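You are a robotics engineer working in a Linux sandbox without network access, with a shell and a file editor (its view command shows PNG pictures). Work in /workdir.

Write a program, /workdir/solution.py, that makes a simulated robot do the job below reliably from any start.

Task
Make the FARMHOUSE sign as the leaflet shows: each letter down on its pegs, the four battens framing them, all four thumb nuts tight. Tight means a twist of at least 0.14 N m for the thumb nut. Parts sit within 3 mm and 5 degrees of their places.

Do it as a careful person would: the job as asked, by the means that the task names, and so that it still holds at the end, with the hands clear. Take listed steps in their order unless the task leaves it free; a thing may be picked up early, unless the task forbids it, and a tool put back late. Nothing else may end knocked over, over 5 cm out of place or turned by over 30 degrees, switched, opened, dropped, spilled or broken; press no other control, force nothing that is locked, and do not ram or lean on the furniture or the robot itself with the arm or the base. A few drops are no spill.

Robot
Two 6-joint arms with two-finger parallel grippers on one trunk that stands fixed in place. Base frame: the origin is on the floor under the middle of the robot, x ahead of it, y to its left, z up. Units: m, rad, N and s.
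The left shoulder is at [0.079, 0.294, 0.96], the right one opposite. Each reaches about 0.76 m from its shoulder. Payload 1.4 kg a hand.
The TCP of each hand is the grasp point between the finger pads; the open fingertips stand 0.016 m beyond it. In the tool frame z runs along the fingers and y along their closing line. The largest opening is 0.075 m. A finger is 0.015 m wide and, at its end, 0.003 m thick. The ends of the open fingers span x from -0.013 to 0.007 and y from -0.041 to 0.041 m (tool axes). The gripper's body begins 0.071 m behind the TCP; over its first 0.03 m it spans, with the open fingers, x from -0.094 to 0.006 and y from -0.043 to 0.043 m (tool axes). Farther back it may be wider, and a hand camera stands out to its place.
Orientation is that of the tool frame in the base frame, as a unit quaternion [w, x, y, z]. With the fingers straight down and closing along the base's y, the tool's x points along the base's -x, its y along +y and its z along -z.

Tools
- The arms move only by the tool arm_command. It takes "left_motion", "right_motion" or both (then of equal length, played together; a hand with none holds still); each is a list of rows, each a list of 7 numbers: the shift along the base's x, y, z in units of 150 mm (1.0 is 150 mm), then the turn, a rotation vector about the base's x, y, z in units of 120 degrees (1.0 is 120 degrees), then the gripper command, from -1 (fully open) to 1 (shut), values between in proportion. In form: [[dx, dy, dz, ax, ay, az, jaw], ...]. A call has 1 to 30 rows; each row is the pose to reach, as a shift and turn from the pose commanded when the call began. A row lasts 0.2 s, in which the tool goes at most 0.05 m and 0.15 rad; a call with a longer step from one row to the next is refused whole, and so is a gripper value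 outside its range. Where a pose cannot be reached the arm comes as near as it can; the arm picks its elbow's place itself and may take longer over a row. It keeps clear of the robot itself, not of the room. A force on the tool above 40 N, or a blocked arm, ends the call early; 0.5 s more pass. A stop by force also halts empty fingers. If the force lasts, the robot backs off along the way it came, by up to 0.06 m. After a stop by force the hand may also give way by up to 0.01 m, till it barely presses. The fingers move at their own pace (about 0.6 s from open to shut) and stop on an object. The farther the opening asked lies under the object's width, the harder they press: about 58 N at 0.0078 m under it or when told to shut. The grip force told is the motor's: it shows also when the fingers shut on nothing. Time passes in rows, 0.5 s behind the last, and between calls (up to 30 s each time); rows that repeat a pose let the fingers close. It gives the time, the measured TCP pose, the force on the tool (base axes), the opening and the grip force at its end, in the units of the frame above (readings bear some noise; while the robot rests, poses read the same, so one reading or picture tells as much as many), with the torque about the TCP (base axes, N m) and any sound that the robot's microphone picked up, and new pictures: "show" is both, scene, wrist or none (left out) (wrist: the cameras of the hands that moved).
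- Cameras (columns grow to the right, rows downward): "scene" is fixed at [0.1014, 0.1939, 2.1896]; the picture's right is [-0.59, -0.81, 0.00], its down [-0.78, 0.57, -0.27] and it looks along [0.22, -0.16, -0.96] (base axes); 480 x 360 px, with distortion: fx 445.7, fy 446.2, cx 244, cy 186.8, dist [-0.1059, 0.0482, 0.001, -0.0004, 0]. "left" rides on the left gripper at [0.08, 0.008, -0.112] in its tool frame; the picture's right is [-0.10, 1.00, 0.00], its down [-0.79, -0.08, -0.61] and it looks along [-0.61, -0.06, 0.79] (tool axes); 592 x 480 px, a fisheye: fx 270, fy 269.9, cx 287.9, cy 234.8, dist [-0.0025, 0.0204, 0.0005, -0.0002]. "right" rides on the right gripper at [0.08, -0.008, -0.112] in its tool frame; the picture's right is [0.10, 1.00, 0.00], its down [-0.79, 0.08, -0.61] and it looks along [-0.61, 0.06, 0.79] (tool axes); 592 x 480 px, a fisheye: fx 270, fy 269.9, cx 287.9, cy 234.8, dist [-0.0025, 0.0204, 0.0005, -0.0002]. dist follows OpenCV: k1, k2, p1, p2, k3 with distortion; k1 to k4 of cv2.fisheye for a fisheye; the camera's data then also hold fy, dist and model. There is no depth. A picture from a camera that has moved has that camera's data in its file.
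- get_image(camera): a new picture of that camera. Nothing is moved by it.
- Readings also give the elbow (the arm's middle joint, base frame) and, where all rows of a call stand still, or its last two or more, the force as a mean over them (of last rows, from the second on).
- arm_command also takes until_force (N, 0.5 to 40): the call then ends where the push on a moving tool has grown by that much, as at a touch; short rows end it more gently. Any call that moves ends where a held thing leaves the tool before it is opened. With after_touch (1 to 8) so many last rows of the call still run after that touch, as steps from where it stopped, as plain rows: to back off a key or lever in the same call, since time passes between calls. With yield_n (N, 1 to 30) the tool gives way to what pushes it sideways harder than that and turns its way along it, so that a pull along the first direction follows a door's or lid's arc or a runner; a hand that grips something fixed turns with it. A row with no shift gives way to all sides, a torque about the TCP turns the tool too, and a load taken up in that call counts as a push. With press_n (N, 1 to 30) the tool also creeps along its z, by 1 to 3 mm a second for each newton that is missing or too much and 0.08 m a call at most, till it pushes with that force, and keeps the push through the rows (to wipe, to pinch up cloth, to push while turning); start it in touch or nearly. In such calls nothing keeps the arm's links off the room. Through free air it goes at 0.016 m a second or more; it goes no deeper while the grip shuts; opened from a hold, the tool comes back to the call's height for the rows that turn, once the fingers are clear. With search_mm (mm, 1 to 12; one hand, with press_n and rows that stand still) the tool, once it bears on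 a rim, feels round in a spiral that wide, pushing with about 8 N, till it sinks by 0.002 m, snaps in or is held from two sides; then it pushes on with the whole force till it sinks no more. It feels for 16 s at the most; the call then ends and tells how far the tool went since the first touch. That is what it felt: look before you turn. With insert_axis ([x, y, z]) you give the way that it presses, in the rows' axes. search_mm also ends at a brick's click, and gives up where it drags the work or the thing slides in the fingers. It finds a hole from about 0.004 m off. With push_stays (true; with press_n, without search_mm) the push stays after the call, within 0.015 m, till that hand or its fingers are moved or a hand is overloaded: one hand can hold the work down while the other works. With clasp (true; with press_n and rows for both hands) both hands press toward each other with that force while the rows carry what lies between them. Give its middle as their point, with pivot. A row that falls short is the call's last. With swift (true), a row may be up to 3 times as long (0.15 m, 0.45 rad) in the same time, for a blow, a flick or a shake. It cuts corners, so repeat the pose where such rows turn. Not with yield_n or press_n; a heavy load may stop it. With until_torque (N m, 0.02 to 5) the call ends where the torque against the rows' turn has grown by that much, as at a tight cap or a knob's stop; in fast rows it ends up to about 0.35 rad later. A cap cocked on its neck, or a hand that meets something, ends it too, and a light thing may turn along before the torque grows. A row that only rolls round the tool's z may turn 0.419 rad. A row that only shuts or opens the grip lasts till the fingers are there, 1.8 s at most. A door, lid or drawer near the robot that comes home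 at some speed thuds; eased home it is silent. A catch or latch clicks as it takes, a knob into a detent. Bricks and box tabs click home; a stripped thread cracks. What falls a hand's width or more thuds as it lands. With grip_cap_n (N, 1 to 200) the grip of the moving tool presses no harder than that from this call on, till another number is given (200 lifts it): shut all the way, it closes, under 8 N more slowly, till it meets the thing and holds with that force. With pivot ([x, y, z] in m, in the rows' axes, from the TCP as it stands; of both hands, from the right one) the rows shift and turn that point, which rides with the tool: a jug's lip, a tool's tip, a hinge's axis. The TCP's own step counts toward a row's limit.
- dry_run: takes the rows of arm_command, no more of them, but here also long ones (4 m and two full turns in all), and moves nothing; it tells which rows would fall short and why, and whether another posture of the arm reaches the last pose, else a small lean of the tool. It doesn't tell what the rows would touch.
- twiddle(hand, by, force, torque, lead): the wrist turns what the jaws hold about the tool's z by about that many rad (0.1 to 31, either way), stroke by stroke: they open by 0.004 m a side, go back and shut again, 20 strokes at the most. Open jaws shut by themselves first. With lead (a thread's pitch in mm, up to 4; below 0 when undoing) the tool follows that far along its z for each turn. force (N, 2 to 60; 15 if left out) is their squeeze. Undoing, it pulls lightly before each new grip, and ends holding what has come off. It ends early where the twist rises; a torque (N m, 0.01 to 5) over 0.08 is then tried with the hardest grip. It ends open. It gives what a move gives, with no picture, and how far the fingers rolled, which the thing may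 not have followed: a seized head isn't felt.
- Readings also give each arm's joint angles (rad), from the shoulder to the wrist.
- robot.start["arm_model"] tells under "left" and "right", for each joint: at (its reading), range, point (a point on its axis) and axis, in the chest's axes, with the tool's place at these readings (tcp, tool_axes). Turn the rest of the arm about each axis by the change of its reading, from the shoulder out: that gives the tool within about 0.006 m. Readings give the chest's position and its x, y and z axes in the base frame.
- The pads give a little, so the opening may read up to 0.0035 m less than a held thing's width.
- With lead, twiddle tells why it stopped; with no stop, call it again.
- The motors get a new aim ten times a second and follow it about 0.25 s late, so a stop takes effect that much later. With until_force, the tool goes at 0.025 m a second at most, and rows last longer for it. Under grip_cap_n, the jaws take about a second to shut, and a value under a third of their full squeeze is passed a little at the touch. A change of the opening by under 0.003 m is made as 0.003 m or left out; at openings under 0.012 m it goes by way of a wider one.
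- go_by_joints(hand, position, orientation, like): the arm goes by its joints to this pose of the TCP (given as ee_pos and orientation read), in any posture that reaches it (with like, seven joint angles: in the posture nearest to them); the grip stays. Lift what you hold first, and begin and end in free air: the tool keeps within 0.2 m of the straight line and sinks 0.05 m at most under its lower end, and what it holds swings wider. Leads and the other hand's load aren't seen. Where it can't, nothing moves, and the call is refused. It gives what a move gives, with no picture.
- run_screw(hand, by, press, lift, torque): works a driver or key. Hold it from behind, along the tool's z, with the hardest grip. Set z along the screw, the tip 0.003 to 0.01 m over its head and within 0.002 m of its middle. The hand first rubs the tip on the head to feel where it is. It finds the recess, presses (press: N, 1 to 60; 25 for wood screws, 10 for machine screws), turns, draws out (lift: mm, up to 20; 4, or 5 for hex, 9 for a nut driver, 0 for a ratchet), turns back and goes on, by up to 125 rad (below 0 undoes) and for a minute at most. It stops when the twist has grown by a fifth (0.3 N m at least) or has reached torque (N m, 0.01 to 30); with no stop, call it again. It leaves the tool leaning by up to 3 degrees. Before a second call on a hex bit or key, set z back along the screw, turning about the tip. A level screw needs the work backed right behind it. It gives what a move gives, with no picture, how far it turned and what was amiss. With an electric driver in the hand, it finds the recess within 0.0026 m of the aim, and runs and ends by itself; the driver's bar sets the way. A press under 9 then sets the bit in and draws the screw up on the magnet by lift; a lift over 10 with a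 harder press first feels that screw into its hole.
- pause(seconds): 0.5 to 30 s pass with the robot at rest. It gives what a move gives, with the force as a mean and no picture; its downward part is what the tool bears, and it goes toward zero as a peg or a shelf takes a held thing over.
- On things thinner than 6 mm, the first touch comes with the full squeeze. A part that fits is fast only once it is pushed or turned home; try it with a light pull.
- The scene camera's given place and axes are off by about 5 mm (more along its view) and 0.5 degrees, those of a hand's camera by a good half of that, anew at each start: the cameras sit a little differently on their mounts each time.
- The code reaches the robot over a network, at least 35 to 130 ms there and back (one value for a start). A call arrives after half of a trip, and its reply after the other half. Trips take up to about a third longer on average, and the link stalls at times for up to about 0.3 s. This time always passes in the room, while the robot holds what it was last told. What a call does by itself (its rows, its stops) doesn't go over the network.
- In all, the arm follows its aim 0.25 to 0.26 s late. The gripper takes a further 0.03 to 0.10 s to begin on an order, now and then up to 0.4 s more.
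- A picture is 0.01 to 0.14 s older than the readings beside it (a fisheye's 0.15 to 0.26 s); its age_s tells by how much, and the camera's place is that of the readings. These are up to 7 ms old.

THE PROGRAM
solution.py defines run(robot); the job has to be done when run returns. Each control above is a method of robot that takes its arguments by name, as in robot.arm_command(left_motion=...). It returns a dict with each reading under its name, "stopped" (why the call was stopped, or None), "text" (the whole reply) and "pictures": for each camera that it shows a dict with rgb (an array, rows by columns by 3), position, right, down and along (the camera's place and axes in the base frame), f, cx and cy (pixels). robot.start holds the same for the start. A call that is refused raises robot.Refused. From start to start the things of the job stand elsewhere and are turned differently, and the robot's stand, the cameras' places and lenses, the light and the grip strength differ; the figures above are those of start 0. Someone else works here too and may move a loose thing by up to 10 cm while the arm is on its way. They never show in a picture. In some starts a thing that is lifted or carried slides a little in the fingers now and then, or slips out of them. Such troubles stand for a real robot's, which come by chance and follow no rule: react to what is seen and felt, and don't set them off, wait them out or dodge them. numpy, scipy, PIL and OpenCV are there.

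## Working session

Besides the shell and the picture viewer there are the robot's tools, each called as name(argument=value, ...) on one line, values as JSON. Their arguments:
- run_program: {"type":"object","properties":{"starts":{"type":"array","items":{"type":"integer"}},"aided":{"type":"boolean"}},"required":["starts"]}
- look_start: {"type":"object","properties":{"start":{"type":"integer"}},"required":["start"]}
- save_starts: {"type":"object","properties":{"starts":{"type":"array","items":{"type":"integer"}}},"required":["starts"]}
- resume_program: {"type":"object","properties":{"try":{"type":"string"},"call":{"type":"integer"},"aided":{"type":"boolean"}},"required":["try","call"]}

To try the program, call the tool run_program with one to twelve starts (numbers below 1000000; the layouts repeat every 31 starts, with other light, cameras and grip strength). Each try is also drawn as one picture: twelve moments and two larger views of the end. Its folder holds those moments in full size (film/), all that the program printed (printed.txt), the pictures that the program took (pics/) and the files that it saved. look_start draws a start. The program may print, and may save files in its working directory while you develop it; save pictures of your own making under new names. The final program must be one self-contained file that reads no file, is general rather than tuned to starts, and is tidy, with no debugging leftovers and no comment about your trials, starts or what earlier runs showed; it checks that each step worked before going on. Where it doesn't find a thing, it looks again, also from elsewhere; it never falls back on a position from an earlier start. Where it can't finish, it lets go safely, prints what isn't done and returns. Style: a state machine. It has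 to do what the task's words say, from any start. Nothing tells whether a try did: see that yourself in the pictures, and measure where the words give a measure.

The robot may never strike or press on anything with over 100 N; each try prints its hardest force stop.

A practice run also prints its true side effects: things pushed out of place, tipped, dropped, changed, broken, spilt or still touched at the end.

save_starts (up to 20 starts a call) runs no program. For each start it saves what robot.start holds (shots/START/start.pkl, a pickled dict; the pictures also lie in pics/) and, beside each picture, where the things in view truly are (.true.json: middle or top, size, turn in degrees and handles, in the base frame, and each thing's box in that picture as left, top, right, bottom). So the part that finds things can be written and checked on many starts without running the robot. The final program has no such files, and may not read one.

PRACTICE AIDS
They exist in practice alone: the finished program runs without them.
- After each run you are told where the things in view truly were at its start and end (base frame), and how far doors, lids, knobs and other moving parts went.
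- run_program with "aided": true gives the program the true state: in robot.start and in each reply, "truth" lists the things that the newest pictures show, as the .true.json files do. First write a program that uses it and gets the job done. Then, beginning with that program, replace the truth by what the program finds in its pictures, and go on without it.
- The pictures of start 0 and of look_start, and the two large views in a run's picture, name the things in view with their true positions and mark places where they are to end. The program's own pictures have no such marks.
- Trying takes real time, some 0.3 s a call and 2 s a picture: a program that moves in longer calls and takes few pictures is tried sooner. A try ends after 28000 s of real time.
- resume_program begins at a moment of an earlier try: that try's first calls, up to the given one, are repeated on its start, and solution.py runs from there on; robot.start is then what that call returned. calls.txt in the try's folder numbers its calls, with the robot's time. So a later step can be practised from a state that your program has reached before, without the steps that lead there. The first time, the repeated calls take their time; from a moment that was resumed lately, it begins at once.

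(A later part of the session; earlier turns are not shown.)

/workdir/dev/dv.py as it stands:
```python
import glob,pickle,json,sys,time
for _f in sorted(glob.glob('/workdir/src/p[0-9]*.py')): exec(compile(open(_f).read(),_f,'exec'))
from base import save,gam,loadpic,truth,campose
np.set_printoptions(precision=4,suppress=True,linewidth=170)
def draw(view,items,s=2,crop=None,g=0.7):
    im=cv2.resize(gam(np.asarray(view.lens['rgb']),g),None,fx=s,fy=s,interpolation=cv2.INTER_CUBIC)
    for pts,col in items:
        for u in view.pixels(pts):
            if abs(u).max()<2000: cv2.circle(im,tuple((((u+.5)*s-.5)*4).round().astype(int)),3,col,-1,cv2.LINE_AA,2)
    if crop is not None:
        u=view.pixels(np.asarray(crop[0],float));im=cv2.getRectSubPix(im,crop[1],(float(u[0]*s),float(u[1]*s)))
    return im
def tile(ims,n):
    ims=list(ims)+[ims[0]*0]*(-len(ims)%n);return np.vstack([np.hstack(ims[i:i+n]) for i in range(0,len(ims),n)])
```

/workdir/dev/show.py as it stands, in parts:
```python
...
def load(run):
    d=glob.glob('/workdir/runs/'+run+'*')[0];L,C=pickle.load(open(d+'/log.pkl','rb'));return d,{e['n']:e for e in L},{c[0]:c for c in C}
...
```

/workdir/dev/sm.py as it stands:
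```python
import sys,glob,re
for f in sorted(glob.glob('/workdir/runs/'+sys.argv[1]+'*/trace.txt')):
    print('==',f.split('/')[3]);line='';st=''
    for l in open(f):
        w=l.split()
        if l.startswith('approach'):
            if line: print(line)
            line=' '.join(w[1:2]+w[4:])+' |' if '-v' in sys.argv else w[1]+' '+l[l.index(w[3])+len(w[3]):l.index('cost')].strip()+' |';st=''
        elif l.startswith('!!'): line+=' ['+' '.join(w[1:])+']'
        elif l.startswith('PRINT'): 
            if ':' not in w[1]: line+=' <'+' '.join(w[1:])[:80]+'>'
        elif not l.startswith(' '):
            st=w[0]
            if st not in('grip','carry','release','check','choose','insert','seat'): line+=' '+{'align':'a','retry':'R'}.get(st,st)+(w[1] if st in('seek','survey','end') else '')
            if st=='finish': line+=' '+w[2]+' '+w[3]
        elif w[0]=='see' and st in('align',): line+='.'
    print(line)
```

run_program(starts=[31,35,41,46,49,55,32,38])

```text
start 31: the program ran to its end; ended at 1729 s after 1038 calls; force stops 0; side effects: none; picture: runs/027_start31/film.png
truly, at the start (base frame, m): short batten middle [0.357, 0.276, 0.747], turned -176.0 degrees; tin f letter middle [0.359, 0.346, 0.747], turned -106.0 degrees; tin a letter middle [0.292, 0.166, 0.746], turned -94.0 degrees; long batten middle [0.574, -0.093, 0.747], turned -90.0 degrees; tin r letter middle [0.481, 0.33, 0.746], turned 19.0 degrees; tin h letter middle [0.258, -0.02, 0.746], turned -165.0 degrees; short batten middle [0.572, -0.472, 0.747], turned -47.0 degrees; tin o letter middle [0.302, -0.501, 0.746], turned -9.0 degrees; tin u letter middle [0.292, -0.415, 0.746], turned -93.0 degrees; long batten middle [0.524, -0.073, 0.747], turned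 -90.0 degrees; tin s letter middle [0.27, -0.183, 0.746], turned -123.0 degrees; tin e letter middle [0.274, -0.272, 0.746], turned 67.0 degrees; tin m letter middle [0.299, 0.089, 0.746], turned -152.0 degrees; thumb nut middle [0.585, 0.27, 0.747], turned 115.0 degrees; thumb nut middle [0.623, -0.237, 0.739], turned 11.0 degrees; thumb nut middle [0.596, 0.365, 0.739], turned -70.0 degrees
truly, at the end (base frame, m): short batten middle [0.416, 0.209, 0.757], turned -179.0 degrees; tin f letter middle [0.416, 0.159, 0.756], turned -90.0 degrees; tin a letter middle [0.416, 0.098, 0.756], turned -90.0 degrees; long batten middle [0.472, -0.082, 0.757], turned -90.0 degrees; tin r letter middle [0.415, 0.038, 0.756], turned -90.0 degrees; tin h letter middle [0.415, -0.082, 0.756], turned 90.0 degrees; short batten middle [0.415, -0.372, 0.757], turned 0.0 degrees; tin o letter middle [0.415, -0.142, 0.756], turned 90.0 degrees; tin u letter middle [0.415, -0.202, 0.756], turned -90.0 degrees; long batten middle [0.358, -0.082, 0.757], turned -90.0 degrees; tin s letter middle [0.416, -0.262, 0.756], turned 90.0 degrees; tin e letter middle [0.416, -0.321, 0.756], turned -90.0 degrees; tin m letter middle [0.415, -0.022, 0.756], turned -90.0 degrees; thumb nut middle [0.359, 0.209, 0.775], turned -45.0 degrees; thumb nut middle [0.472, -0.371, 0.775], turned 49.0 degrees; thumb nut middle [0.473, 0.209, 0.775], turned 59.0 degrees

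start 35: the program ran to its end; ended at 1617 s after 834 calls; force stops 0; side effects: none; picture: runs/027_start35/film.png
truly, at the start (base frame, m): short batten middle [0.417, 0.265, 0.747], turned 0.0 degrees; tin f letter middle [0.41, 0.34, 0.746], turned 0.0 degrees; tin a letter middle [0.322, 0.328, 0.746], turned 147.0 degrees; long batten middle [0.574, -0.093, 0.747], turned -90.0 degrees; tin r letter middle [0.271, 0.184, 0.746], turned 41.0 degrees; tin h letter middle [0.279, 0.007, 0.746], turned -21.0 degrees; short batten middle [0.417, -0.431, 0.747], turned 0.0 degrees; tin o letter middle [0.443, -0.517, 0.745], turned 32.0 degrees; tin u letter middle [0.265, -0.364, 0.746], turned -107.0 degrees; long batten middle [0.524, -0.073, 0.747], turned -90.0 degrees; tin s letter middle [0.303, -0.266, 0.746], turned 104.0 degrees; tin e letter middle [0.346, -0.504, 0.746], turned 105.0 degrees; tin m letter middle [0.29, -0.181, 0.746], turned 126.0 degrees; thumb nut middle [0.661, 0.146, 0.739], turned -91.0 degrees; thumb nut middle [0.638, -0.348, 0.739], turned 141.0 degrees; thumb nut middle [0.508, 0.323, 0.747], turned 152.0 degrees
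truly, at the end (base frame, m): short batten middle [0.416, 0.208, 0.757], turned 0.0 degrees; tin f letter middle [0.416, 0.157, 0.756], turned -90.0 degrees; tin a letter middle [0.416, 0.097, 0.756], turned -90.0 degrees; long batten middle [0.471, -0.084, 0.757], turned -90.0 degrees; tin r letter middle [0.415, 0.037, 0.756], turned -90.0 degrees; tin h letter middle [0.414, -0.083, 0.756], turned -90.0 degrees; short batten middle [0.412, -0.373, 0.757], turned 0.0 degrees; tin o letter middle [0.414, -0.143, 0.756], turned 90.0 degrees; tin u letter middle [0.413, -0.203, 0.756], turned -90.0 degrees; long batten middle [0.357, -0.083, 0.757], turned -90.0 degrees; tin s letter middle [0.413, -0.263, 0.756], turned 89.0 degrees; tin e letter middle [0.413, -0.323, 0.756], turned -90.0 degrees; tin m letter middle [0.415, -0.023, 0.756], turned -90.0 degrees; thumb nut middle [0.473, 0.207, 0.775], turned -37.0 degrees; thumb nut middle [0.47, -0.373, 0.775], turned 39.0 degrees; thumb nut middle [0.359, 0.208, 0.775], turned -133.0 degrees

start 41: the program ran to its end; ended at 1777 s after 1017 calls; force stops 0; side effects: none; picture: runs/027_start41/film.png
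truly, at the start (base frame, m): short batten middle [0.532, 0.336, 0.739], turned -24.0 degrees; tin f letter middle [0.248, 0.302, 0.745], turned 44.0 degrees; tin a letter middle [0.24, 0.158, 0.746], turned -47.0 degrees; long batten middle [0.524, -0.143, 0.747], turned -90.0 degrees; tin r letter middle [0.377, 0.249, 0.746], turned -80.0 degrees; tin h letter middle [0.211, 0.018, 0.746], turned -159.0 degrees; short batten middle [0.337, -0.556, 0.747], turned 121.0 degrees; tin o letter middle [0.242, -0.299, 0.746], turned -95.0 degrees; tin u letter middle [0.242, -0.465, 0.746], turned -93.0 degrees; long batten middle [0.474, -0.123, 0.747], turned -90.0 degrees; tin s letter middle [0.242, -0.216, 0.746], turned -86.0 degrees; tin e letter middle [0.242, -0.382, 0.746], turned -88.0 degrees; tin m letter middle [0.242, -0.133, 0.746], turned -92.0 degrees; thumb nut middle [0.512, 0.229, 0.747], turned -154.0 degrees; thumb nut middle [0.598, -0.418, 0.739], turned 127.0 degrees; thumb nut middle [0.315, 0.314, 0.739], turned 144.0 degrees
truly, at the end (base frame, m): short batten middle [0.37, 0.156, 0.757], turned -1.0 degrees; tin f letter middle [0.37, 0.106, 0.756], turned -90.0 degrees; tin a letter middle [0.369, 0.046, 0.756], turned -90.0 degrees; long batten middle [0.31, -0.133, 0.757], turned -91.0 degrees; tin r letter middle [0.368, -0.014, 0.756], turned -90.0 degrees; tin h letter middle [0.367, -0.134, 0.756], turned 90.0 degrees; short batten middle [0.364, -0.424, 0.757], turned 179.0 degrees; tin o letter middle [0.367, -0.194, 0.756], turned -90.0 degrees; tin u letter middle [0.366, -0.254, 0.756], turned -90.0 degrees; long batten middle [0.424, -0.134, 0.757], turned -91.0 degrees; tin s letter middle [0.365, -0.314, 0.756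], turned -90.0 degrees; tin e letter middle [0.365, -0.374, 0.756], turned -90.0 degrees; tin m letter middle [0.368, -0.075, 0.756], turned -91.0 degrees; thumb nut middle [0.313, 0.156, 0.776], turned -170.0 degrees; thumb nut middle [0.427, 0.155, 0.779], turned 98.0 degrees; thumb nut middle [0.421, -0.425, 0.776], turned 174.0 degrees

start 46: the program ran to its end; ended at 3906 s after 1912 calls; force stops 0; side effects: fs nut1 on the floor; picture: runs/027_start46/film.png
truly, at the start (base frame, m): short batten middle [0.283, 0.366, 0.747], turned -177.0 degrees; tin f letter middle [0.256, 0.13, 0.746], turned 107.0 degrees; tin a letter middle [0.254, 0.215, 0.746], turned 71.0 degrees; long batten middle [0.574, -0.043, 0.747], turned -90.0 degrees; tin r letter middle [0.258, 0.299, 0.746], turned -75.0 degrees; tin h letter middle [0.302, 0.038, 0.746], turned -178.0 degrees; short batten middle [0.528, -0.435, 0.747], turned 173.0 degrees; tin o letter middle [0.292, -0.199, 0.746], turned -95.0 degrees; tin u letter middle [0.363, -0.451, 0.746], turned 124.0 degrees; long batten middle [0.524, -0.023, 0.747], turned -90.0 degrees; tin s letter middle [0.292, -0.116, 0.746], turned -86.0 degrees; tin e letter middle [0.274, -0.278, 0.746], turned -133.0 degrees; tin m letter middle [0.292, -0.033, 0.746], turned -92.0 degrees; thumb nut middle [0.567, 0.323, 0.747], turned 126.0 degrees; thumb nut middle [0.703, -0.367, 0.739], turned -89.0 degrees; thumb nut middle [0.46, 0.388, 0.747], turned 38.0 degrees
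truly, at the end (base frame, m): short batten middle [0.418, 0.259, 0.757], turned -180.0 degrees; tin f letter middle [0.418, 0.208, 0.756], turned -90.0 degrees; tin a letter middle [0.419, 0.148, 0.756], turned -91.0 degrees; long batten middle [0.477, -0.032, 0.757], turned -90.0 degrees; tin r letter middle [0.419, 0.088, 0.756], turned -89.0 degrees; tin h letter middle [0.42, -0.032, 0.756], turned 90.0 degrees; short batten middle [0.421, -0.323, 0.757], turned -180.0 degrees; tin o letter middle [0.42, -0.093, 0.756], turned -89.0 degrees; tin u letter middle [0.421, -0.153, 0.756], turned -90.0 degrees; long batten middle [0.363, -0.033, 0.757], turned -90.0 degrees; tin s letter middle [0.421, -0.212, 0.756], turned -90.0 degrees; tin e letter middle [0.421, -0.272, 0.756], turned -90.0 degrees; tin m letter middle [0.419, 0.028, 0.756], turned -90.0 degrees; thumb nut middle [0.399, 0.261, 0.777], turned -93.0 degrees; thumb nut middle [0.398, -0.303, 0.769], turned -168.0 degrees; thumb nut middle [0.365, -0.323, 0.78], turned -98.0 degrees

start 49: the program ran to its end; ended at 3161 s after 1647 calls; force stops 0; side effects: none; picture: runs/027_start49/film.png
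truly, at the start (base frame, m): short batten middle [0.392, 0.332, 0.747], turned 20.0 degrees; tin f letter middle [0.292, 0.133, 0.746], turned -88.0 degrees; tin a letter middle [0.292, 0.216, 0.746], turned -94.0 degrees; long batten middle [0.574, -0.043, 0.747], turned -90.0 degrees; tin r letter middle [0.252, 0.363, 0.746], turned -148.0 degrees; tin h letter middle [0.292, 0.05, 0.746], turned -85.0 degrees; short batten middle [0.568, -0.486, 0.742], turned -10.0 degrees; tin o letter middle [0.292, -0.199, 0.746], turned -95.0 degrees; tin u letter middle [0.342, -0.394, 0.746], turned -164.0 degrees; long batten middle [0.524, -0.023, 0.747], turned -90.0 degrees; tin s letter middle [0.292, -0.116, 0.746], turned -86.0 degrees; tin e letter middle [0.25, -0.44, 0.747], turned 6.0 degrees; tin m letter middle [0.292, -0.033, 0.746], turned -92.0 degrees; thumb nut middle [0.635, 0.185, 0.739], turned 66.0 degrees; thumb nut middle [0.65, -0.303, 0.739], turned -35.0 degrees; thumb nut middle [0.52, 0.371, 0.747], turned 58.0 degrees
truly, at the end (base frame, m): short batten middle [0.439, 0.258, 0.757], turned -2.0 degrees; tin f letter middle [0.438, 0.207, 0.756], turned -92.0 degrees; tin a letter middle [0.435, 0.147, 0.756], turned -92.0 degrees; long batten middle [0.486, -0.034, 0.757], turned -92.0 degrees; tin r letter middle [0.433, 0.087, 0.756], turned -92.0 degrees; tin h letter middle [0.429, -0.033, 0.756], turned -92.0 degrees; short batten middle [0.418, -0.323, 0.757], turned -2.0 degrees; tin o letter middle [0.427, -0.092, 0.756], turned -92.0 degrees; tin u letter middle [0.425, -0.152, 0.756], turned -92.0 degrees; long batten middle [0.372, -0.03, 0.757], turned -92.0 degrees; tin s letter middle [0.423, -0.213, 0.756], turned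 -92.0 degrees; tin e letter middle [0.421, -0.272, 0.756], turned -92.0 degrees; tin m letter middle [0.431, 0.027, 0.756], turned -92.0 degrees; thumb nut middle [0.48, 0.259, 0.775], turned 170.0 degrees; thumb nut middle [0.362, -0.32, 0.776], turned 172.0 degrees; thumb nut middle [0.383, 0.259, 0.776], turned -166.0 degrees

start 55: the program ran to its end; ended at 4308 s after 2114 calls; force stops 0; side effects: fs nut1 on the floor; picture: runs/027_start55/film.png
truly, at the start (base frame, m): short batten middle [0.467, 0.315, 0.747], turned 0.0 degrees; tin f letter middle [0.325, 0.344, 0.746], turned 179.0 degrees; tin a letter middle [0.343, 0.147, 0.746], turned -14.0 degrees; long batten middle [0.624, -0.043, 0.747], turned -90.0 degrees; tin r letter middle [0.491, 0.386, 0.746], turned -30.0 degrees; tin h letter middle [0.342, 0.05, 0.746], turned -85.0 degrees; short batten middle [0.467, -0.381, 0.747], turned 0.0 degrees; tin o letter middle [0.323, -0.355, 0.746], turned -111.0 degrees; tin u letter middle [0.332, -0.442, 0.746], turned 7.0 degrees; long batten middle [0.574, -0.023, 0.747], turned -90.0 degrees; tin s letter middle [0.342, -0.116, 0.746], turned -86.0 degrees; tin e letter middle [0.331, -0.197, 0.746], turned -118.0 degrees; tin m letter middle [0.314, -0.029, 0.746], turned 71.0 degrees; thumb nut middle [0.667, 0.169, 0.739], turned -157.0 degrees; thumb nut middle [0.709, -0.341, 0.739], turned 129.0 degrees; thumb nut middle [0.632, 0.391, 0.747], turned 35.0 degrees
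truly, at the end (base frame, m): short batten middle [0.479, 0.253, 0.757], turned -1.0 degrees; tin f letter middle [0.477, 0.202, 0.756], turned -91.0 degrees; tin a letter middle [0.476, 0.143, 0.756], turned -92.0 degrees; long batten middle [0.529, -0.039, 0.757], turned -91.0 degrees; tin r letter middle [0.475, 0.083, 0.756], turned -91.0 degrees; tin h letter middle [0.472, -0.038, 0.756], turned -91.0 degrees; short batten middle [0.465, -0.328, 0.757], turned -1.0 degrees; tin o letter middle [0.471, -0.097, 0.756], turned -92.0 degrees; tin u letter middle [0.47, -0.158, 0.756], turned -91.0 degrees; long batten middle [0.415, -0.036, 0.757], turned -91.0 degrees; tin s letter middle [0.468, -0.217, 0.756], turned -91.0 degrees; tin e letter middle [0.467, -0.277, 0.756], turned -92.0 degrees; tin m letter middle [0.473, 0.023, 0.756], turned -92.0 degrees; thumb nut middle [0.422, 0.254, 0.78], turned -50.0 degrees; thumb nut middle [0.408, -0.326, 0.776], turned 170.0 degrees; thumb nut middle [0.522, -0.329, 0.776], turned 171.0 degrees

start 32: the program ran to its end; ended at 1988 s after 1219 calls; force stops 0; side effects: none; picture: runs/027_start32/film.png
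truly, at the start (base frame, m): short batten middle [0.492, 0.265, 0.747], turned -100.0 degrees; tin f letter middle [0.342, 0.033, 0.746], turned -88.0 degrees; tin a letter middle [0.345, 0.099, 0.746], turned -82.0 degrees; long batten middle [0.624, -0.143, 0.747], turned -90.0 degrees; tin r letter middle [0.356, 0.294, 0.746], turned -72.0 degrees; tin h letter middle [0.342, -0.05, 0.746], turned -85.0 degrees; short batten middle [0.467, -0.481, 0.747], turned 0.0 degrees; tin o letter middle [0.304, -0.331, 0.746], turned 52.0 degrees; tin u letter middle [0.352, -0.426, 0.746], turned 24.0 degrees; long batten middle [0.574, -0.123, 0.747], turned -90.0 degrees; tin s letter middle [0.305, -0.218, 0.746], turned 51.0 degrees; tin e letter middle [0.536, -0.568, 0.745], turned 157.0 degrees; tin m letter middle [0.342, -0.133, 0.746], turned -92.0 degrees; thumb nut middle [0.627, 0.231, 0.747], turned 45.0 degrees; thumb nut middle [0.637, -0.492, 0.747], turned -134.0 degrees; thumb nut middle [0.585, 0.255, 0.747], turned -25.0 degrees
truly, at the end (base frame, m): short batten middle [0.466, 0.156, 0.757], turned 180.0 degrees; tin f letter middle [0.465, 0.106, 0.756], turned -90.0 degrees; tin a letter middle [0.465, 0.046, 0.756], turned -90.0 degrees; long batten middle [0.521, -0.134, 0.757], turned -90.0 degrees; tin r letter middle [0.464, -0.014, 0.756], turned -90.0 degrees; tin h letter middle [0.464, -0.134, 0.756], turned -90.0 degrees; short batten middle [0.463, -0.424, 0.757], turned 0.0 degrees; tin o letter middle [0.463, -0.194, 0.756], turned 90.0 degrees; tin u letter middle [0.464, -0.254, 0.756], turned -90.0 degrees; long batten middle [0.407, -0.134, 0.757], turned -90.0 degrees; tin s letter middle [0.463, -0.314, 0.756],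 turned -90.0 degrees; tin e letter middle [0.463, -0.374, 0.756], turned -90.0 degrees; tin m letter middle [0.464, -0.074, 0.756], turned -91.0 degrees; thumb nut middle [0.545, 0.043, 0.749], turned -5.0 degrees; thumb nut middle [0.519, -0.424, 0.776], turned 163.0 degrees; thumb nut middle [0.408, 0.156, 0.776], turned -102.0 degrees

start 38: the program ran to its end; ended at 2711 s after 1405 calls; force stops 0; side effects: none; picture: runs/027_start38/film.png
truly, at the start (base frame, m): short batten middle [0.294, 0.411, 0.745], turned -151.0 degrees; tin f letter middle [0.468, 0.38, 0.746], turned -132.0 degrees; tin a letter middle [0.256, 0.218, 0.746], turned -78.0 degrees; long batten middle [0.574, -0.043, 0.747], turned -90.0 degrees; tin r letter middle [0.292, 0.299, 0.746], turned -87.0 degrees; tin h letter middle [0.282, 0.097, 0.746], turned 158.0 degrees; short batten middle [0.409, -0.482, 0.745], turned -32.0 degrees; tin o letter middle [0.292, -0.199, 0.746], turned -95.0 degrees; tin u letter middle [0.278, -0.412, 0.746], turned 176.0 degrees; long batten middle [0.524, -0.023, 0.747], turned -90.0 degrees; tin s letter middle [0.247, -0.106, 0.745], turned 16.0 degrees; tin e letter middle [0.292, -0.282, 0.746], turned -88.0 degrees; tin m letter middle [0.257, -0.016, 0.746], turned -143.0 degrees; thumb nut middle [0.625, 0.277, 0.739], turned 142.0 degrees; thumb nut middle [0.669, -0.328, 0.739], turned -61.0 degrees; thumb nut middle [0.436, 0.31, 0.747], turned 65.0 degrees
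truly, at the end (base frame, m): short batten middle [0.415, 0.259, 0.757], turned -180.0 degrees; tin f letter middle [0.415, 0.208, 0.756], turned -90.0 degrees; tin a letter middle [0.416, 0.148, 0.756], turned -90.0 degrees; long batten middle [0.474, -0.032, 0.757], turned -90.0 degrees; tin r letter middle [0.416, 0.088, 0.756], turned -89.0 degrees; tin h letter middle [0.416, -0.032, 0.756], turned 90.0 degrees; short batten middle [0.417, -0.323, 0.757], turned 0.0 degrees; tin o letter middle [0.416, -0.092, 0.756], turned -90.0 degrees; tin u letter middle [0.417, -0.153, 0.756], turned -89.0 degrees; long batten middle [0.359, -0.032, 0.757], turned -90.0 degrees; tin s letter middle [0.417, -0.212, 0.756], turned 90.0 degrees; tin e letter middle [0.417, -0.272, 0.756], turned -90.0 degrees; tin m letter middle [0.416, 0.028, 0.756], turned -90.0 degrees; thumb nut middle [0.473, 0.258, 0.776], turned 4.0 degrees; thumb nut middle [0.33, -0.241, 0.749], turned 73.0 degrees; thumb nut middle [0.359, 0.258, 0.776], turned 130.0 degrees
```

```bash
cd /workdir; python3 dev/sm.py 027
```

```text
== 027_start31
 wake calibrate survey26 vet
54 H | a..... vet vet
90 M | a.. vet vet vet
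115 O | a.... vet
144 R | a... vet
172 U | [Lost the U does not show where it should be 176] recover let_go seek177 vet
183 U | a... vet
208 A | a... R a.... vet
251 S | a.. vet
276 F | a.... vet
304 E | a.. vet
329 short batten | a.. R a.... R a... vet
373 short batten | a..... vet
407 long batten | a.... vet
442 long batten | a.... R a............ R a........ R a.... choose_nut inspect choose_nut vet
527 thumb nut stop | lay_down choose_nut inspect choose_nut vet
552 thumb nut | a... engage run_down choose_nut inspect choose_nut vet
593 thumb nut | a..... engage run_down choose_nut inspect choose_nut vet
639 thumb nut stop | lay_down choose_nut inspect choose_nut vet
670 thumb nut | a... engage R a.. engage run_down [Lost the thumb nut does not show where it should be 710] recover let_go seek713 choose_nut inspect choose_nut vet
727 thumb nut stop | lay_down choose_nut inspect choose_nut vet
766 thumb nut stop | lay_down choose_nut inspect choose_nut vet
795 thumb nut stop | lay_down choose_nut inspect choose_nut vet
825 thumb nut | a.. engage run_down [Trouble the move ended early: out of reach 848] recover let_go choose_nut inspect choose_nut vet
862 thumb nut stop | lay_down choose_nut inspect choose_nut vet
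892 thumb nut | a.... engage run_down tighten tighten tighten tighten tighten finish t1726 rt5218 <The sign is finished.> end1038
== 027_start32
 wake calibrate survey25 vet
56 H | a.... vet
84 M | a.. vet
107 O | a..... vet
136 R | a... vet
162 A | a... vet
187 S | a.... vet
216 F | a... vet
242 E | a... vet vet vet
275 U stop | lay_down vet vet vet vet
301 U stop | lay_down vet
323 U | a....... seek355 survey361 vet
382 short batten | a.. R a.... [Trouble the short batten is not down on its place 414] recover let_go vet
419 short batten | a..... vet
448 short batten | a... vet
480 long batten | a.......... R a.... [Trouble the long batten is not down on its place 526] recover let_go vet
536 long batten | a.......... vet
579 long batten | [Trouble the long batten lies otherwise than planned 586] recover let_go vet
596 long batten | [Lost the long batten does not show where it should be 600] recover let_go seek602 vet
614 long batten | a...... choose_nut inspect choose_nut vet
670 thumb nut stop | lay_down choose_nut inspect choose_nut vet choose_nut vet choose_nut vet choose_nut vet choose_nut vet choose_nut vet choose_nut vet choose_nut vet choose_nut vet choose_nut vet choose_nut vet choose_nut vet choose_nut vet choose_nut vet choose_nut vet choose_nut vet choose_nut vet choose_nut vet choose_nut vet choose_nut vet choose_nut vet choose_nut vet choose_nut vet choose_nut vet choose_nut vet choose_nut vet choose_nut vet choose_nut vet
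741 thumb nut stop | lay_down choose_nut inspect choose_nut vet
769 thumb nut | a... engage run_down choose_nut inspect choose_nut inspect choose_nut vet
814 thumb nut stop | lay_down choose_nut vet
836 thumb nut | a... engage run_down choose_nut inspect choose_nut vet
879 thumb nut stop | lay_down choose_nut inspect choose_nut vet
909 thumb nut | a.. engage run_down choose_nut inspect choose_nut vet
951 thumb nut | a...... engage R a... engage run_down [Lost the thumb nut does not show where it should be 1000] recover let_go seek1003 survey1010 seek1059 survey1059 seek1107 survey1107 choose_nut inspect choose_nut seek1165 choose_nut inspect choose_nut seek1191 choose_nut inspect choose_nut finish t1980 rt5363 <Not done: thumb nut, thumb nut, thumb nut, thumb nut> end1219
== 027_start35
 wake calibrate survey26 vet
56 H | a... vet
82 M | a... R a.. vet
115 O | a.. vet
139 R | a... vet
166 U | a... vet
191 A | a.. vet
216 S | a.. vet
240 F | a.... vet
269 E | a... vet
296 short batten | a.... vet
323 short batten | a... vet
353 long batten | a...... vet
392 long batten | a........ R a........ choose_nut inspect choose_nut vet
452 thumb nut | a.. engage R a.. engage R a.. engage R a.. engage R a... engage R a... engage run_down choose_nut inspect choose_nut vet
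583 thumb nut | a... engage run_down choose_nut inspect choose_nut vet
624 thumb nut stop | lay_down choose_nut inspect choose_nut vet
655 thumb nut | a... engage run_down choose_nut inspect choose_nut vet
695 thumb nut stop | lay_down choose_nut inspect choose_nut vet
731 thumb nut | a.... engage run_down tighten tighten tighten tighten tighten finish t1614 rt4984 <The sign is finished.> end834
== 027_start38
 wake calibrate survey26 vet
53 H | a... vet vet vet vet vet vet vet
86 M | [Trouble the move ended early: out of reach 92] recover let_go vet vet
100 O | a... vet
125 R | a....... vet
159 M | [Trouble the move ended early: out of reach 164] recover let_go vet vet vet
173 U | [Lost the U does not show where it should be 178] recover let_go seek179 vet
185 U | a.... R a.. R a.... R a... R a.. R a.... R a.. vet
264 A | a.... vet vet vet
298 F | a... vet
325 E | a.. vet
349 M stop | lay_down vet
372 M | a... vet vet vet
400 S stop | [Trouble the move ended early: out of reach 407] recover let_go vet vet vet vet vet vet vet vet vet vet vet vet vet vet vet vet vet vet vet vet doubt seek430 vet vet vet vet
441 S | a.... vet
471 short batten | a...... vet
502 short batten | a.. vet
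532 long batten | a........ doubt seek565 vet
578 long batten | a.............. R a.... choose_nut inspect choose_nut vet
646 thumb nut | a.. engage run_down choose_nut inspect choose_nut vet
688 thumb nut | a.. engage R a.. engage R a.. engage R a... engage R a.. engage R a... engage R a... engage R a.. engage R a... engage R [Trouble the thumb nut does not go onto its pins 861] recover set_aside let_go seek864 choose_nut inspect choose_nut seek886 choose_nut inspect choose_nut vet
898 thumb nut stop | lay_down choose_nut inspect choose_nut vet
928 thumb nut | a.. engage R a.. engage R a.. engage R a.... engage R a... engage R a.. engage R a.. engage R a.. engage R a.. engage R [Trouble the thumb nut does not go onto its pins 1098] recover set_aside let_go seek1101 survey1108 choose_nut inspect [Lost the thumb nut does not show where it should be 1131] recover let_go seek1132 survey1139 choose_nut inspect choose_nut vet
1173 thumb nut stop | lay_down choose_nut inspect choose_nut vet
1202 thumb nut | a.. engage run_down choose_nut inspect choose_nut vet
1253 thumb nut stop | [Lost the thumb nut does not show where it should be 1259] recover let_go seek1260 choose_nut inspect choose_nut vet
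1285 thumb nut stop | [Lost the thumb nut does not show where it should be 1288] recover let_go seek1289 survey1296 choose_nut inspect [Lost the thumb nut does not show where it should be 1340] recover let_go seek1341 survey1349 choose_nut inspect choose_nut vet
1387 thumb nut stop | [Trouble the move ended early: out of reach 1391] recover let_go choose_nut vet
1398 thumb nut stop | [Trouble the move ended early: out of reach 1402] recover let_go end1405
== 027_start41
 wake calibrate survey30 vet vet vet vet
61 H | a.. R a.. vet
94 M | a... R a.. vet
127 O | a.. vet
151 R | a....... vet
185 U | a... vet vet vet vet
215 A | a.. vet
239 S | a.. vet
263 F | a..... vet
294 E | a.. vet
318 short batten | a... R a.... vet
355 short batten | a.. vet
384 long batten | a.............. R a.... R a.......... R a.......... vet
483 long batten | a...... choose_nut inspect choose_nut vet
526 thumb nut | a... engage run_down choose_nut inspect choose_nut vet
567 thumb nut | a... engage run_down choose_nut inspect choose_nut vet choose_nut vet choose_nut vet
618 thumb nut | a... engage run_down [Trouble the move ended early: out of reach 642] recover let_go choose_nut inspect choose_nut vet
655 thumb nut stop | lay_down choose_nut inspect choose_nut vet
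681 thumb nut | a... engage R a.. engage R [Refused row 22 steps farther than a row can; nothing moved 725] recover set_aside let_go seek727 choose_nut inspect choose_nut vet choose_nut vet choose_nut vet choose_nut vet choose_nut vet choose_nut vet choose_nut vet
757 thumb nut stop | [Trouble the fingers missed the thumb nut 766] recover let_go choose_nut vet choose_nut vet choose_nut vet
775 thumb nut stop | [Lost the thumb nut does not show where it should be 778] recover let_go seek779 survey788 choose_nut inspect choose_nut vet
828 thumb nut stop | [Lost the thumb nut does not show where it should be 833] recover let_go seek834 choose_nut inspect [Lost the thumb nut does not show where it should be 850] recover let_go seek851 choose_nut inspect choose_nut vet
876 thumb nut stop | [Lost the thumb nut does not show where it should be 881] recover let_go seek882 survey888 choose_nut inspect choose_nut seek912 survey919 choose_nut inspect [Lost the thumb nut does not show where it should be 932] recover let_go seek933 survey940 [Trouble the move ended early: stopped in row 11 (right hand): the arm was blocked; the commanded pose is now the measured one 971] recover let_go seek971 survey971 choose_nut inspect [Trouble the move ended early: out of reach 1011] recover let_go choose_nut inspect [Trouble the move ended early: out of reach 1014] recover let_go choose_nut inspect [Trouble the move ended early: out of reach 1017] recover let_go end1017
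== 027_start46
 wake calibrate survey26 vet
52 H | a.. vet vet vet vet vet
81 M | a.. vet
104 O | a..... vet
133 R | a..... vet
163 U | a... vet
192 A | a... vet
219 S | a... vet
245 F | a.... vet
274 E | a..... vet
304 short batten | a....... [Trouble the short batten is not down on its place 336] recover let_go vet
341 short batten | a... vet
366 short batten | a.. vet
394 long batten | a...... vet
431 long batten | a.............. R a.... choose_nut inspect choose_nut vet
491 thumb nut | a.. engage R a.. engage R a.. engage R a.... engage R a.... engage R a.. engage R a.. engage R a... engage R a.. engage R [Trouble the thumb nut does not go onto its pins 667] recover set_aside let_go seek670 choose_nut inspect choose_nut vet
690 thumb nut | [Lost the thumb nut does not show where it should be 693] recover let_go seek694 choose_nut inspect choose_nut vet
709 thumb nut | a... engage R a... engage R a... engage R a... engage R a... engage R a..... engage R a.. engage R a...... engage R a..... engage R [Trouble the thumb nut does not go onto its pins 904] recover set_aside let_go seek907 survey914 seek966 survey966 choose_nut inspect choose_nut vet
990 thumb nut | [Trouble the thumb nut sits otherwise in the fingers than planned 1000] recover set_aside let_go seek1003 choose_nut inspect choose_nut vet
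1024 thumb nut stop | [Lost the thumb nut does not show where it should be 1027] recover let_go seek1028 choose_nut inspect choose_nut seek1045 survey1052 choose_nut inspect choose_nut vet
1059 thumb nut | a....... engage R a... engage R a... engage run_down [Lost the thumb nut does not show where it should be 1131] recover let_go seek1134 survey1142 choose_nut inspect choose_nut seek1172 survey1179 [Trouble the move ended early: stopped in row 10 (right hand): the arm was blocked; the commanded pose is now the measured one 1214] recover let_go seek1214 survey1214 seek1263 survey1263 choose_nut inspect choose_nut vet
1296 thumb nut | [Lost the thumb nut does not show where it should be 1299] recover let_go seek1300 survey1307 seek1355 survey1355 choose_nut inspect choose_nut vet
1384 thumb nut stop | lay_down choose_nut inspect choose_nut vet
1414 thumb nut | a....... engage R a....... engage R a....... engage R a....... engage R a....... engage R a....... engage R a....... engage R a....... engage R a....... engage R [Trouble the thumb nut does not go onto its pins 1668] recover set_aside let_go seek1671 survey1678 [Trouble the move ended early: stopped in row 9 (right hand): the arm was blocked; the commanded pose is now the measured one 1711] recover let_go seek1711 survey1711 seek1760 survey1760 seek1810 survey1810 seek1859 survey1859 finish t3900 rt9201 <Not done: thumb nut, thumb nut, thumb nut, thumb nut> end1912
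== 027_start49
 wake calibrate survey26 vet
56 H | a... vet vet vet
84 M | a.. vet
107 O | a... vet
132 R | a...... vet
164 U | a... vet
190 A | a... vet
216 S | a.. vet
240 F | a..... vet
275 E | a... seek298 survey298 vet
312 short batten | a... vet
338 short batten | a... R a....... R a..... R a... vet
408 long batten | a.... vet
443 long batten | a.... R a.............. R a........ [Trouble the long batten is not down on its place 515] recover let_go vet
525 long batten | a...... [Trouble the long batten is not down on its place 556] recover let_go vet
566 long batten | a........ choose_nut inspect choose_nut vet
609 thumb nut | a... engage run_down choose_nut inspect choose_nut vet
655 thumb nut | a.... engage R a.. engage R a.. engage R a.. engage R a.. engage R a.... engage R a... engage R a.. engage R a... engage R [Trouble the thumb nut does not go onto its pins 832] recover set_aside let_go seek835 survey842 [Trouble the move ended early: stopped in row 10 (right hand): the arm was blocked; the commanded pose is now the measured one 873] recover let_go seek873 survey873 seek923 survey923 choose_nut inspect choose_nut vet
946 thumb nut stop | lay_down choose_nut inspect choose_nut vet
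973 thumb nut | a....... engage R a....... engage R a....... engage R a..... engage R a.... engage R a.... engage R a.... engage R a..... engage R a.... engage R [Trouble the thumb nut does not go onto its pins 1200] recover set_aside let_go seek1203 survey1210 [Trouble the move ended early: stopped in row 11 (right hand): the arm was blocked (forearm on something outside); the commanded pose is now the measured one 1244] recover let_go seek1244 survey1244 choose_nut inspect choose_nut seek1279 [Trouble the move ended early: out of reach 1280] recover let_go seek1280 survey1289 choose_nut inspect choose_nut vet
1350 thumb nut stop | lay_down choose_nut inspect choose_nut vet
1380 thumb nut | a.. engage run_down choose_nut inspect choose_nut vet
1429 thumb nut stop | [Lost the thumb nut does not show where it should be 1432] recover let_go seek1433 survey1440 choose_nut inspect choose_nut inspect [Lost the thumb nut does not show where it should be 1467] recover let_go seek1468 survey1475 choose_nut vet
1487 thumb nut stop | [Lost the thumb nut does not show where it should be 1491] recover let_go seek1492 survey1499 [Trouble the move ended early: stopped in row 8 (right hand): the arm was blocked; the commanded pose is now the measured one 1533] recover let_go seek1533 survey1533 seek1582 survey1582 choose_nut inspect choose_nut seek1630 survey1637 choose_nut inspect [Lost the thumb nut does not show where it should be 1646] recover let_go end1647
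== 027_start55
 wake calibrate survey26 vet
55 H | a... vet vet vet
83 O | a.. vet
106 R | a... vet
134 A | a.. vet
157 S | a.... vet
185 F | a.... vet
213 E | a... vet
239 U stop | lay_down vet vet vet
264 U | a... vet
291 M stop | lay_down vet vet
316 M | a..... seek342 survey342 vet
353 short batten | a... vet
380 short batten | a...... vet
416 long batten | a.... vet
452 long batten | [Lost the long batten does not show where it should be 455] recover let_go seek457 vet
470 long batten | a........ R a........ [Trouble the long batten is not down on its place 519] recover let_go vet
529 long batten | a.... choose_nut inspect choose_nut vet
568 thumb nut stop | lay_down choose_nut inspect choose_nut vet
596 thumb nut | a... engage R a.. engage R a.. engage R a.. engage R a... engage R a.. engage R a.. engage R a.. engage R a... engage R [Trouble the thumb nut does not go onto its pins 767] recover set_aside let_go seek770 survey777 seek827 survey827 choose_nut inspect choose_nut vet
878 thumb nut stop | lay_down choose_nut inspect choose_nut vet
904 thumb nut | a....... engage R a....... engage R a....... engage R a....... engage R a....... engage R a....... engage R a....... engage R a....... engage R a....... engage R [Trouble the thumb nut does not go onto its pins 1158] recover set_aside let_go seek1160 choose_nut inspect choose_nut vet
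1173 thumb nut stop | lay_down choose_nut inspect choose_nut vet choose_nut vet
1214 thumb nut stop | lay_down choose_nut inspect choose_nut vet choose_nut vet
1253 thumb nut stop | lay_down choose_nut inspect choose_nut vet
1284 thumb nut | a....... engage R a....... engage R a....... engage R a....... engage R a....... engage R a....... engage R a....... engage R a....... engage R a....... engage R [Trouble the thumb nut does not go onto its pins 1540] recover set_aside let_go seek1542 survey1549 seek1600 survey1600 choose_nut inspect choose_nut vet
1630 thumb nut stop | lay_down choose_nut inspect choose_nut vet
1660 thumb nut | a....... engage run_down choose_nut inspect choose_nut vet
1710 thumb nut stop | lay_down choose_nut inspect choose_nut vet
1737 thumb nut | a... engage R a.. engage R a... engage run_down choose_nut inspect choose_nut vet
1825 thumb nut stop | [Lost the thumb nut does not show where it should be 1828] recover let_go seek1829 survey1836 choose_nut inspect choose_nut seek1892 survey1900 seek1950 survey1950 choose_nut inspect [Lost the thumb nut does not show where it should be 1960] recover let_go seek1961 survey1968 seek2015 survey2015 seek2065 survey2065 choose_nut inspect [Lost the thumb nut does not show where it should be 2079] recover let_go seek2080 survey2087 choose_nut inspect choose_nut finish t4300 rt10658 <Not done: thumb nut, thumb nut, thumb nut, thumb nut> end2114
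```

```bash
cd /workdir; cat dev/rec.py dev/cl.py dev/show.py dev/j1.py; ls runs/027_start35; ls runs/027_start35/pics | wc -l; tail -5 runs/027_start35/calls.txt; cat runs/027_start35/printed.txt | tail; nproc; free -m
```

```text
import pickle,numpy as np
class Rec:
    """wraps the robot and keeps the replies"""
    def __init__(s,robot): s._r=robot;s.start=robot.start;s.Refused=robot.Refused;s.calls=[];s.n=0
    def __getattr__(s,name):
        f=getattr(s._r,name)
        def g(**k):
            s.n+=1;r=f(**k);s.last=r if 'left_joint angles' in r and 't' in r else s.last
            s.calls.append((s.n,name,k,{a:b for a,b in r.items() if a!='pictures'}))
            for c in r.get('pictures',{}).values(): c['call']=s.n
            return r
        return g
from show import *
d,L,C=load(sys.argv[1])
for n in range(int(sys.argv[2]),int(sys.argv[3])+1):
    c=C[n];r=[x for x in c if isinstance(x,dict) and 't' in x];r=r[-1] if r else {}
    print(n,c[1],*['%s o%.1f g%.0f F%s z%.1f|'%(s[0],r[s+'_opening']*1e3,r[s+'_grasp_force'],r[s+'_force'],r[s+'_ee_pos'][2]*1e3) for s in SIDES if s+'_opening' in r],(r.get('stopped') or '')[:60])
from dv import *
from harness import SH,mm
def load(run):
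    d=glob.glob('/workdir/runs/'+run+'*')[0];L,C=pickle.load(open(d+'/log.pkl','rb'));return d,{e['n']:e for e in L},{c[0]:c for c in C}
def view(run,n,cache={}):
    if run not in cache:
        d,L,C=load(run);fs=sorted(f for f in glob.glob(d+'/pics/*.png') if not os.path.basename(f).startswith('000'))
        ns=[k for k,c in sorted(C.items()) if c[1]=='get_image'];cache[run]=(d,L,dict(zip(ns,fs[-len(ns):])))
    d,L,F=cache[run];e=L[n];c=loadpic(F[n]);v=View(c,e['tool'],e['mount'],e['opening'],np.ones(3) if e['gains'] is None else e['gains']);return v,e
import os
def overlay(run,n,s=3,size=(480,400),at=(0,0,0.0),dots=True,g=0.7):
    v,e=view(run,n);it=[]
    for name,p0,p in e['fits'][-1:] if dots==1 else e['fits'] if dots else []:
        sh=SH[name];P=p if p is not None else p0
        ed=v.visible_edges(sh.close_edges,P);it.append((apply(P,ed[:,:3]),(0,255,0) if p is not None else (255,0,0)))
    im=draw(v,it,s,(apply(v.tool,np.array(at)),size) if size else None,g);cv2.putText(im,str(n),(5,20),0,.7,(255,255,0),2);return im
if __name__=='__main__':
    ims=[];s=3;size=(480,400);dots=1;run=None;at=(0,0,0.);cols=4;g=.7
    for a in sys.argv[1:]:
        if '=' in a: exec(a)
        elif '_' in a: run=a
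        else: ims.append(overlay(run,int(a),s,size,at,dots,g))
    save('o',tile(ims,min(cols,len(ims))))
from dv import *
from harness import loads,mm
def job(run,n=None):
    d=glob.glob('/workdir/runs/'+run+'*')[0];C=pickle.load(open(d+'/ck.pkl','rb'));n=n or max(C);return loads(C[n][3])
if __name__=='__main__':
  for r in('019_start0','019_start2','019_start8','019_start3','019_start5'):
    j=job(r);print(r)
    for p in j.table.open_parts():
        print(' ',p.shape.name,p.pose is not None and (mm(p.pose[:3,3]),yaw_of(p.pose)/DEG,tilt_of(p.pose)/DEG),p.failures)
        if p.pose is None: continue
        pk=list(j.planner.picks(p,p.pose));print('   picks',[[(a.side[0],len(o),round(o[0][0],1),round(o[0][1].lean/DEG)) for a,o in x.items()] for x in pk])
        for x in pk[:1]:
            for goal,pl in j.planner.goals(p.shape):
                print('   put',mm(goal[:3,3]),[(a.side[0],min(j.planner.put_cost(a,p,goal,h.tool,h.width) for c,h in o),min(pose_cost(a,goal@h.tool) for c,h in o)) for a,o in x.items()])
    print('  nuts',[mm(p.pose[:3,3],0) for p in j.table.parts if p.shape is NUT and p.pose is not None])
calls.txt
ck.pkl
film
film.png
log.pkl
pics
printed.txt
solution.py
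trace.txt
404
830 1609.3 s arm_command
831 1610.4 s arm_command
832 1611.9 s arm_command
833 1613.7 s arm_command
834 1617.0 s arm_command
2
               total        used        free      shared  buff/cache   available
Mem:            3984         372        3610          13         245        3611
Swap:              0           0           0
```

View /workdir/runs/027_start35/film.png

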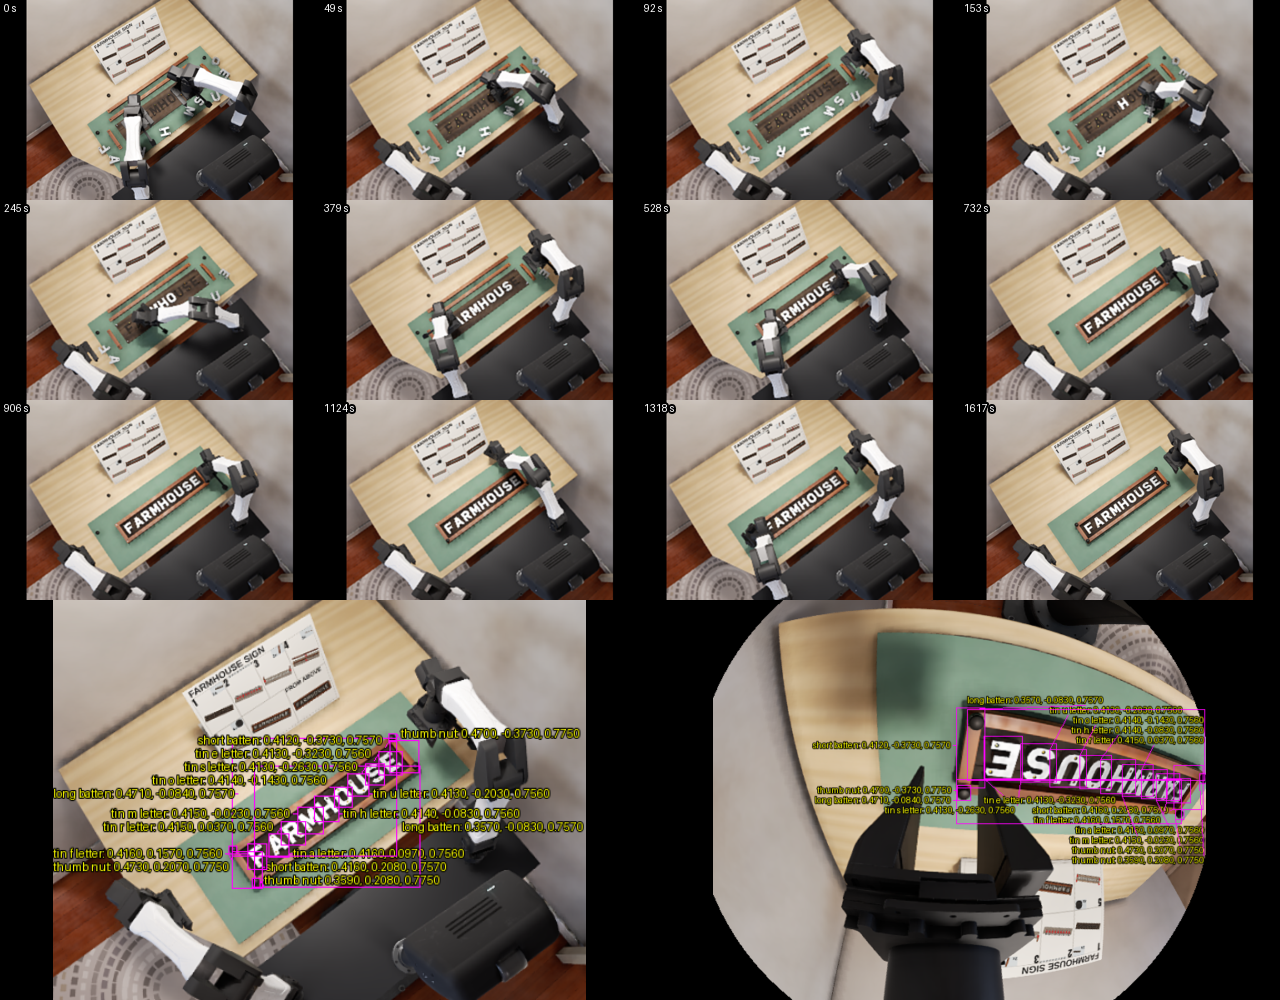

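```bash
cd /workdir; sed -n '/^approach 452/,/^approach 624/p' runs/027_start35/trace.txt | cut -c1-150 | grep -v '^  see.* [lr] 0.00' | head -150
```

```text
approach 452 t607 rt1763 thumb nut  cost0.0 at(394,83,-1) yaw-0 tilt0 right w21 o37 p10 l0
  see 455 r 0.78/153 (0.9,0.2,1.1) o37.4
    fit thumb nut 0.98/59 (-1.0,3.6,0.3) tilt0.2
  see 457 r 0.74/117 (0.5,0.6,1.3) o37.4
    fit thumb nut 0.98/57 (-0.1,-0.5,0.4) tilt0.5
grip 458 t618 rt1784 
carry 461 t623 rt1806 
  see 462 r 0.80/140 (0.5,-0.1,1.1) o20.7
    fit thumb nut 1.00/18 (0.2,-0.4,0.1) tilt0.3
align 463 t627 rt1818 
  see 464 r 0.81/274 (0.1,-0.5,-0.2) o20.7
    fit thumb nut 0.85/17 (-0.9,-0.8,20.6) tilt0.1
  see 466 r 0.80/258 (0.1,0.1,0.1) o20.7
    fit thumb nut 0.90/18 (0.4,3.6,14.8) tilt0.3
engage 466 t628 rt1829 
retry 472 t644 rt1910 
align 480 t684 rt2012 
  see 481 r 0.78/249 (0.5,-0.3,0.6) o20.7
    fit thumb nut 0.95/19 (0.1,-3.1,18.9) tilt0.3
  see 483 r 0.78/253 (0.2,-0.5,-0.0) o20.7
    fit thumb nut 0.90/18 (-0.5,3.5,14.6) tilt0.2
engage 483 t686 rt2026 
retry 489 t702 rt2118 
align 497 t741 rt2194 
  see 498 r 0.79/263 (0.1,-0.8,0.2) o20.5
    fit thumb nut 0.83/15 (-0.3,-2.1,20.4) tilt0.1
  see 500 r 0.79/244 (0.1,-0.1,0.5) o20.5
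    fit thumb nut 0.95/18 (0.5,2.0,14.8) tilt0.2
engage 500 t743 rt2203 
retry 506 t759 rt2303 
align 514 t799 rt2382 
  see 515 r 0.77/232 (0.2,-0.8,0.2) o20.5
    fit thumb nut 0.89/17 (0.3,-4.8,15.8) tilt1.1
  see 517 r 0.78/245 (0.0,-0.4,0.0) o20.5
    fit thumb nut 0.90/18 (1.4,4.1,14.3) tilt0.0
engage 517 t800 rt2389 
retry 523 t817 rt2441 
align 531 t856 rt2489 
  see 532 r 0.78/256 (0.3,0.2,0.4) o20.5
    fit thumb nut 0.80/16 (0.5,-0.3,19.8) tilt0.4
  see 534 r 0.79/244 (0.4,-0.2,0.1) o20.5
    fit thumb nut 0.95/18 (-0.8,3.2,13.5) tilt0.1
  see 536 r 0.78/238 (1.0,-0.3,0.3) o20.5
    fit thumb nut 0.95/18 (-1.2,3.0,13.7) tilt0.3
engage 536 t859 rt2500 
retry 542 t876 rt2557 
align 550 t915 rt2620 
  see 551 r 0.78/243 (0.5,-0.3,0.2) o20.5
    fit thumb nut 1.00/20 (-1.2,-2.6,17.5) tilt0.3
  see 553 r 0.79/242 (0.0,0.0,0.4) o20.5
    fit thumb nut 0.90/18 (0.1,3.5,14.2) tilt0.2
  see 555 r 0.78/233 (-0.4,-0.2,0.6) o20.5
    fit thumb nut 0.83/15 (1.5,2.0,13.9) tilt0.5
engage 555 t918 rt2631 
run_down 561 t934 rt2701 
choose 570 t989 rt2861 
choose_nut 570 t989 rt2861 
inspect 570 t989 rt2861 
    ways a62 (-406,91,-1) c0.78 0.00 -0.21@160 -0.24@320 -0.24@80 -0.13
  see 579 l 0.56/643 (-1.8,-0.4,0.8) o36.5
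    ways a62 (-406,91,-1) c0.84 0.00 -0.20@40 -0.22@260 -0.29@220 -0.12
choose 579 t1011 rt2884 
choose_nut 579 t1011 rt2884 
vet 579 t1011 rt2884 
approach 583 t1011 rt2885 thumb nut  cost0.0 at(-406,90,-1) yaw-0 tilt0 left w21 o37 p10 l-0
  see 586 l 0.78/32 (1.6,-1.7,-0.4) o36.5
    fit thumb nut 0.95/57 (-0.4,0.4,0.5) tilt0.2
  see 588 l 0.68/19 (1.2,-1.2,0.8) o36.5
    fit thumb nut 0.91/51 (0.5,0.8,0.5) tilt0.5
grip 589 t1022 rt2899 
carry 592 t1028 rt2919 
  see 593 l 0.73/32 (2.2,0.1,-0.5) o20.7
    fit thumb nut 1.00/18 (-1.4,-0.0,-0.4) tilt0.6
align 595 t1034 rt2930 
  see 596 l 0.87/410 (-1.2,-0.7,1.2) o20.7
    fit thumb nut 1.00/18 (-0.6,0.1,20.4) tilt0.5
  see 598 l 0.88/393 (-0.3,0.4,1.4) o20.5
    fit thumb nut 1.00/18 (-0.7,0.4,13.3) tilt0.4
  see 600 l 0.89/401 (-0.1,0.3,1.5) o20.5
    fit thumb nut 1.00/18 (0.5,1.3,13.4) tilt0.2
engage 600 t1038 rt2941 
run_down 606 t1053 rt3010 
choose 615 t1108 rt3226 
choose_nut 615 t1108 rt3226 
inspect 615 t1108 rt3226 
    ways a60 (265,217,-9) c0.84 0.00 -0.15@100 -0.18@280 -0.25@280 -0.30
choose 620 t1120 rt3241 
choose_nut 620 t1120 rt3241 
vet 620 t1120 rt3244 
approach 624 t1120 rt3249 thumb nut stop cost1.2 at(263,215,-9) yaw-0 tilt0 right w21 o37 p47 l-0 to(372,0,-1) tilt0
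```

```bash
cd /workdir; for s in 31 35 38 46; do grep -E '^(choose_nut|wake|finish|end)' runs/027_start$s/trace.txt | sed -n '1p;2p;$p' ; done; python3 - <<'E'
import pickle,collections
for s in (35,46):
    L,C=pickle.load(open(f'runs/027_start{s}/log.pkl','rb'))
    print(collections.Counter(c[1] for c in C))
E
ls runs/027_start35/pics | head -8
```

```text
wake 0 t0 rt0 
choose_nut 518 t661 rt2183 
end 1038 board [ 0.4195 -0.0883  0.748  -1.5926]
wake 0 t0 rt0 
choose_nut 439 t584 rt1721 
end 834 board [ 0.4056 -0.089   0.7526 -1.591 ]
wake 0 t0 rt0 
choose_nut 634 t774 rt2373 
end 1405 board [ 0.4053 -0.0306  0.7502 -1.5634]
wake 0 t0 rt0 
choose_nut 483 t571 rt1670 
end 1912 board [ 0.4195 -0.024   0.7477 -1.5447]
Counter({'arm_command': 547, 'get_image': 199, 'dry_run': 84, 'go_by_joints': 2, 'pause': 2})
Counter({'arm_command': 1231, 'get_image': 569, 'dry_run': 104, 'go_by_joints': 4, 'pause': 4})
000_left.json
000_left.png
000_right.json
000_right.png
000_scene.json
000_scene.png
003_left.json
003_left.png
```

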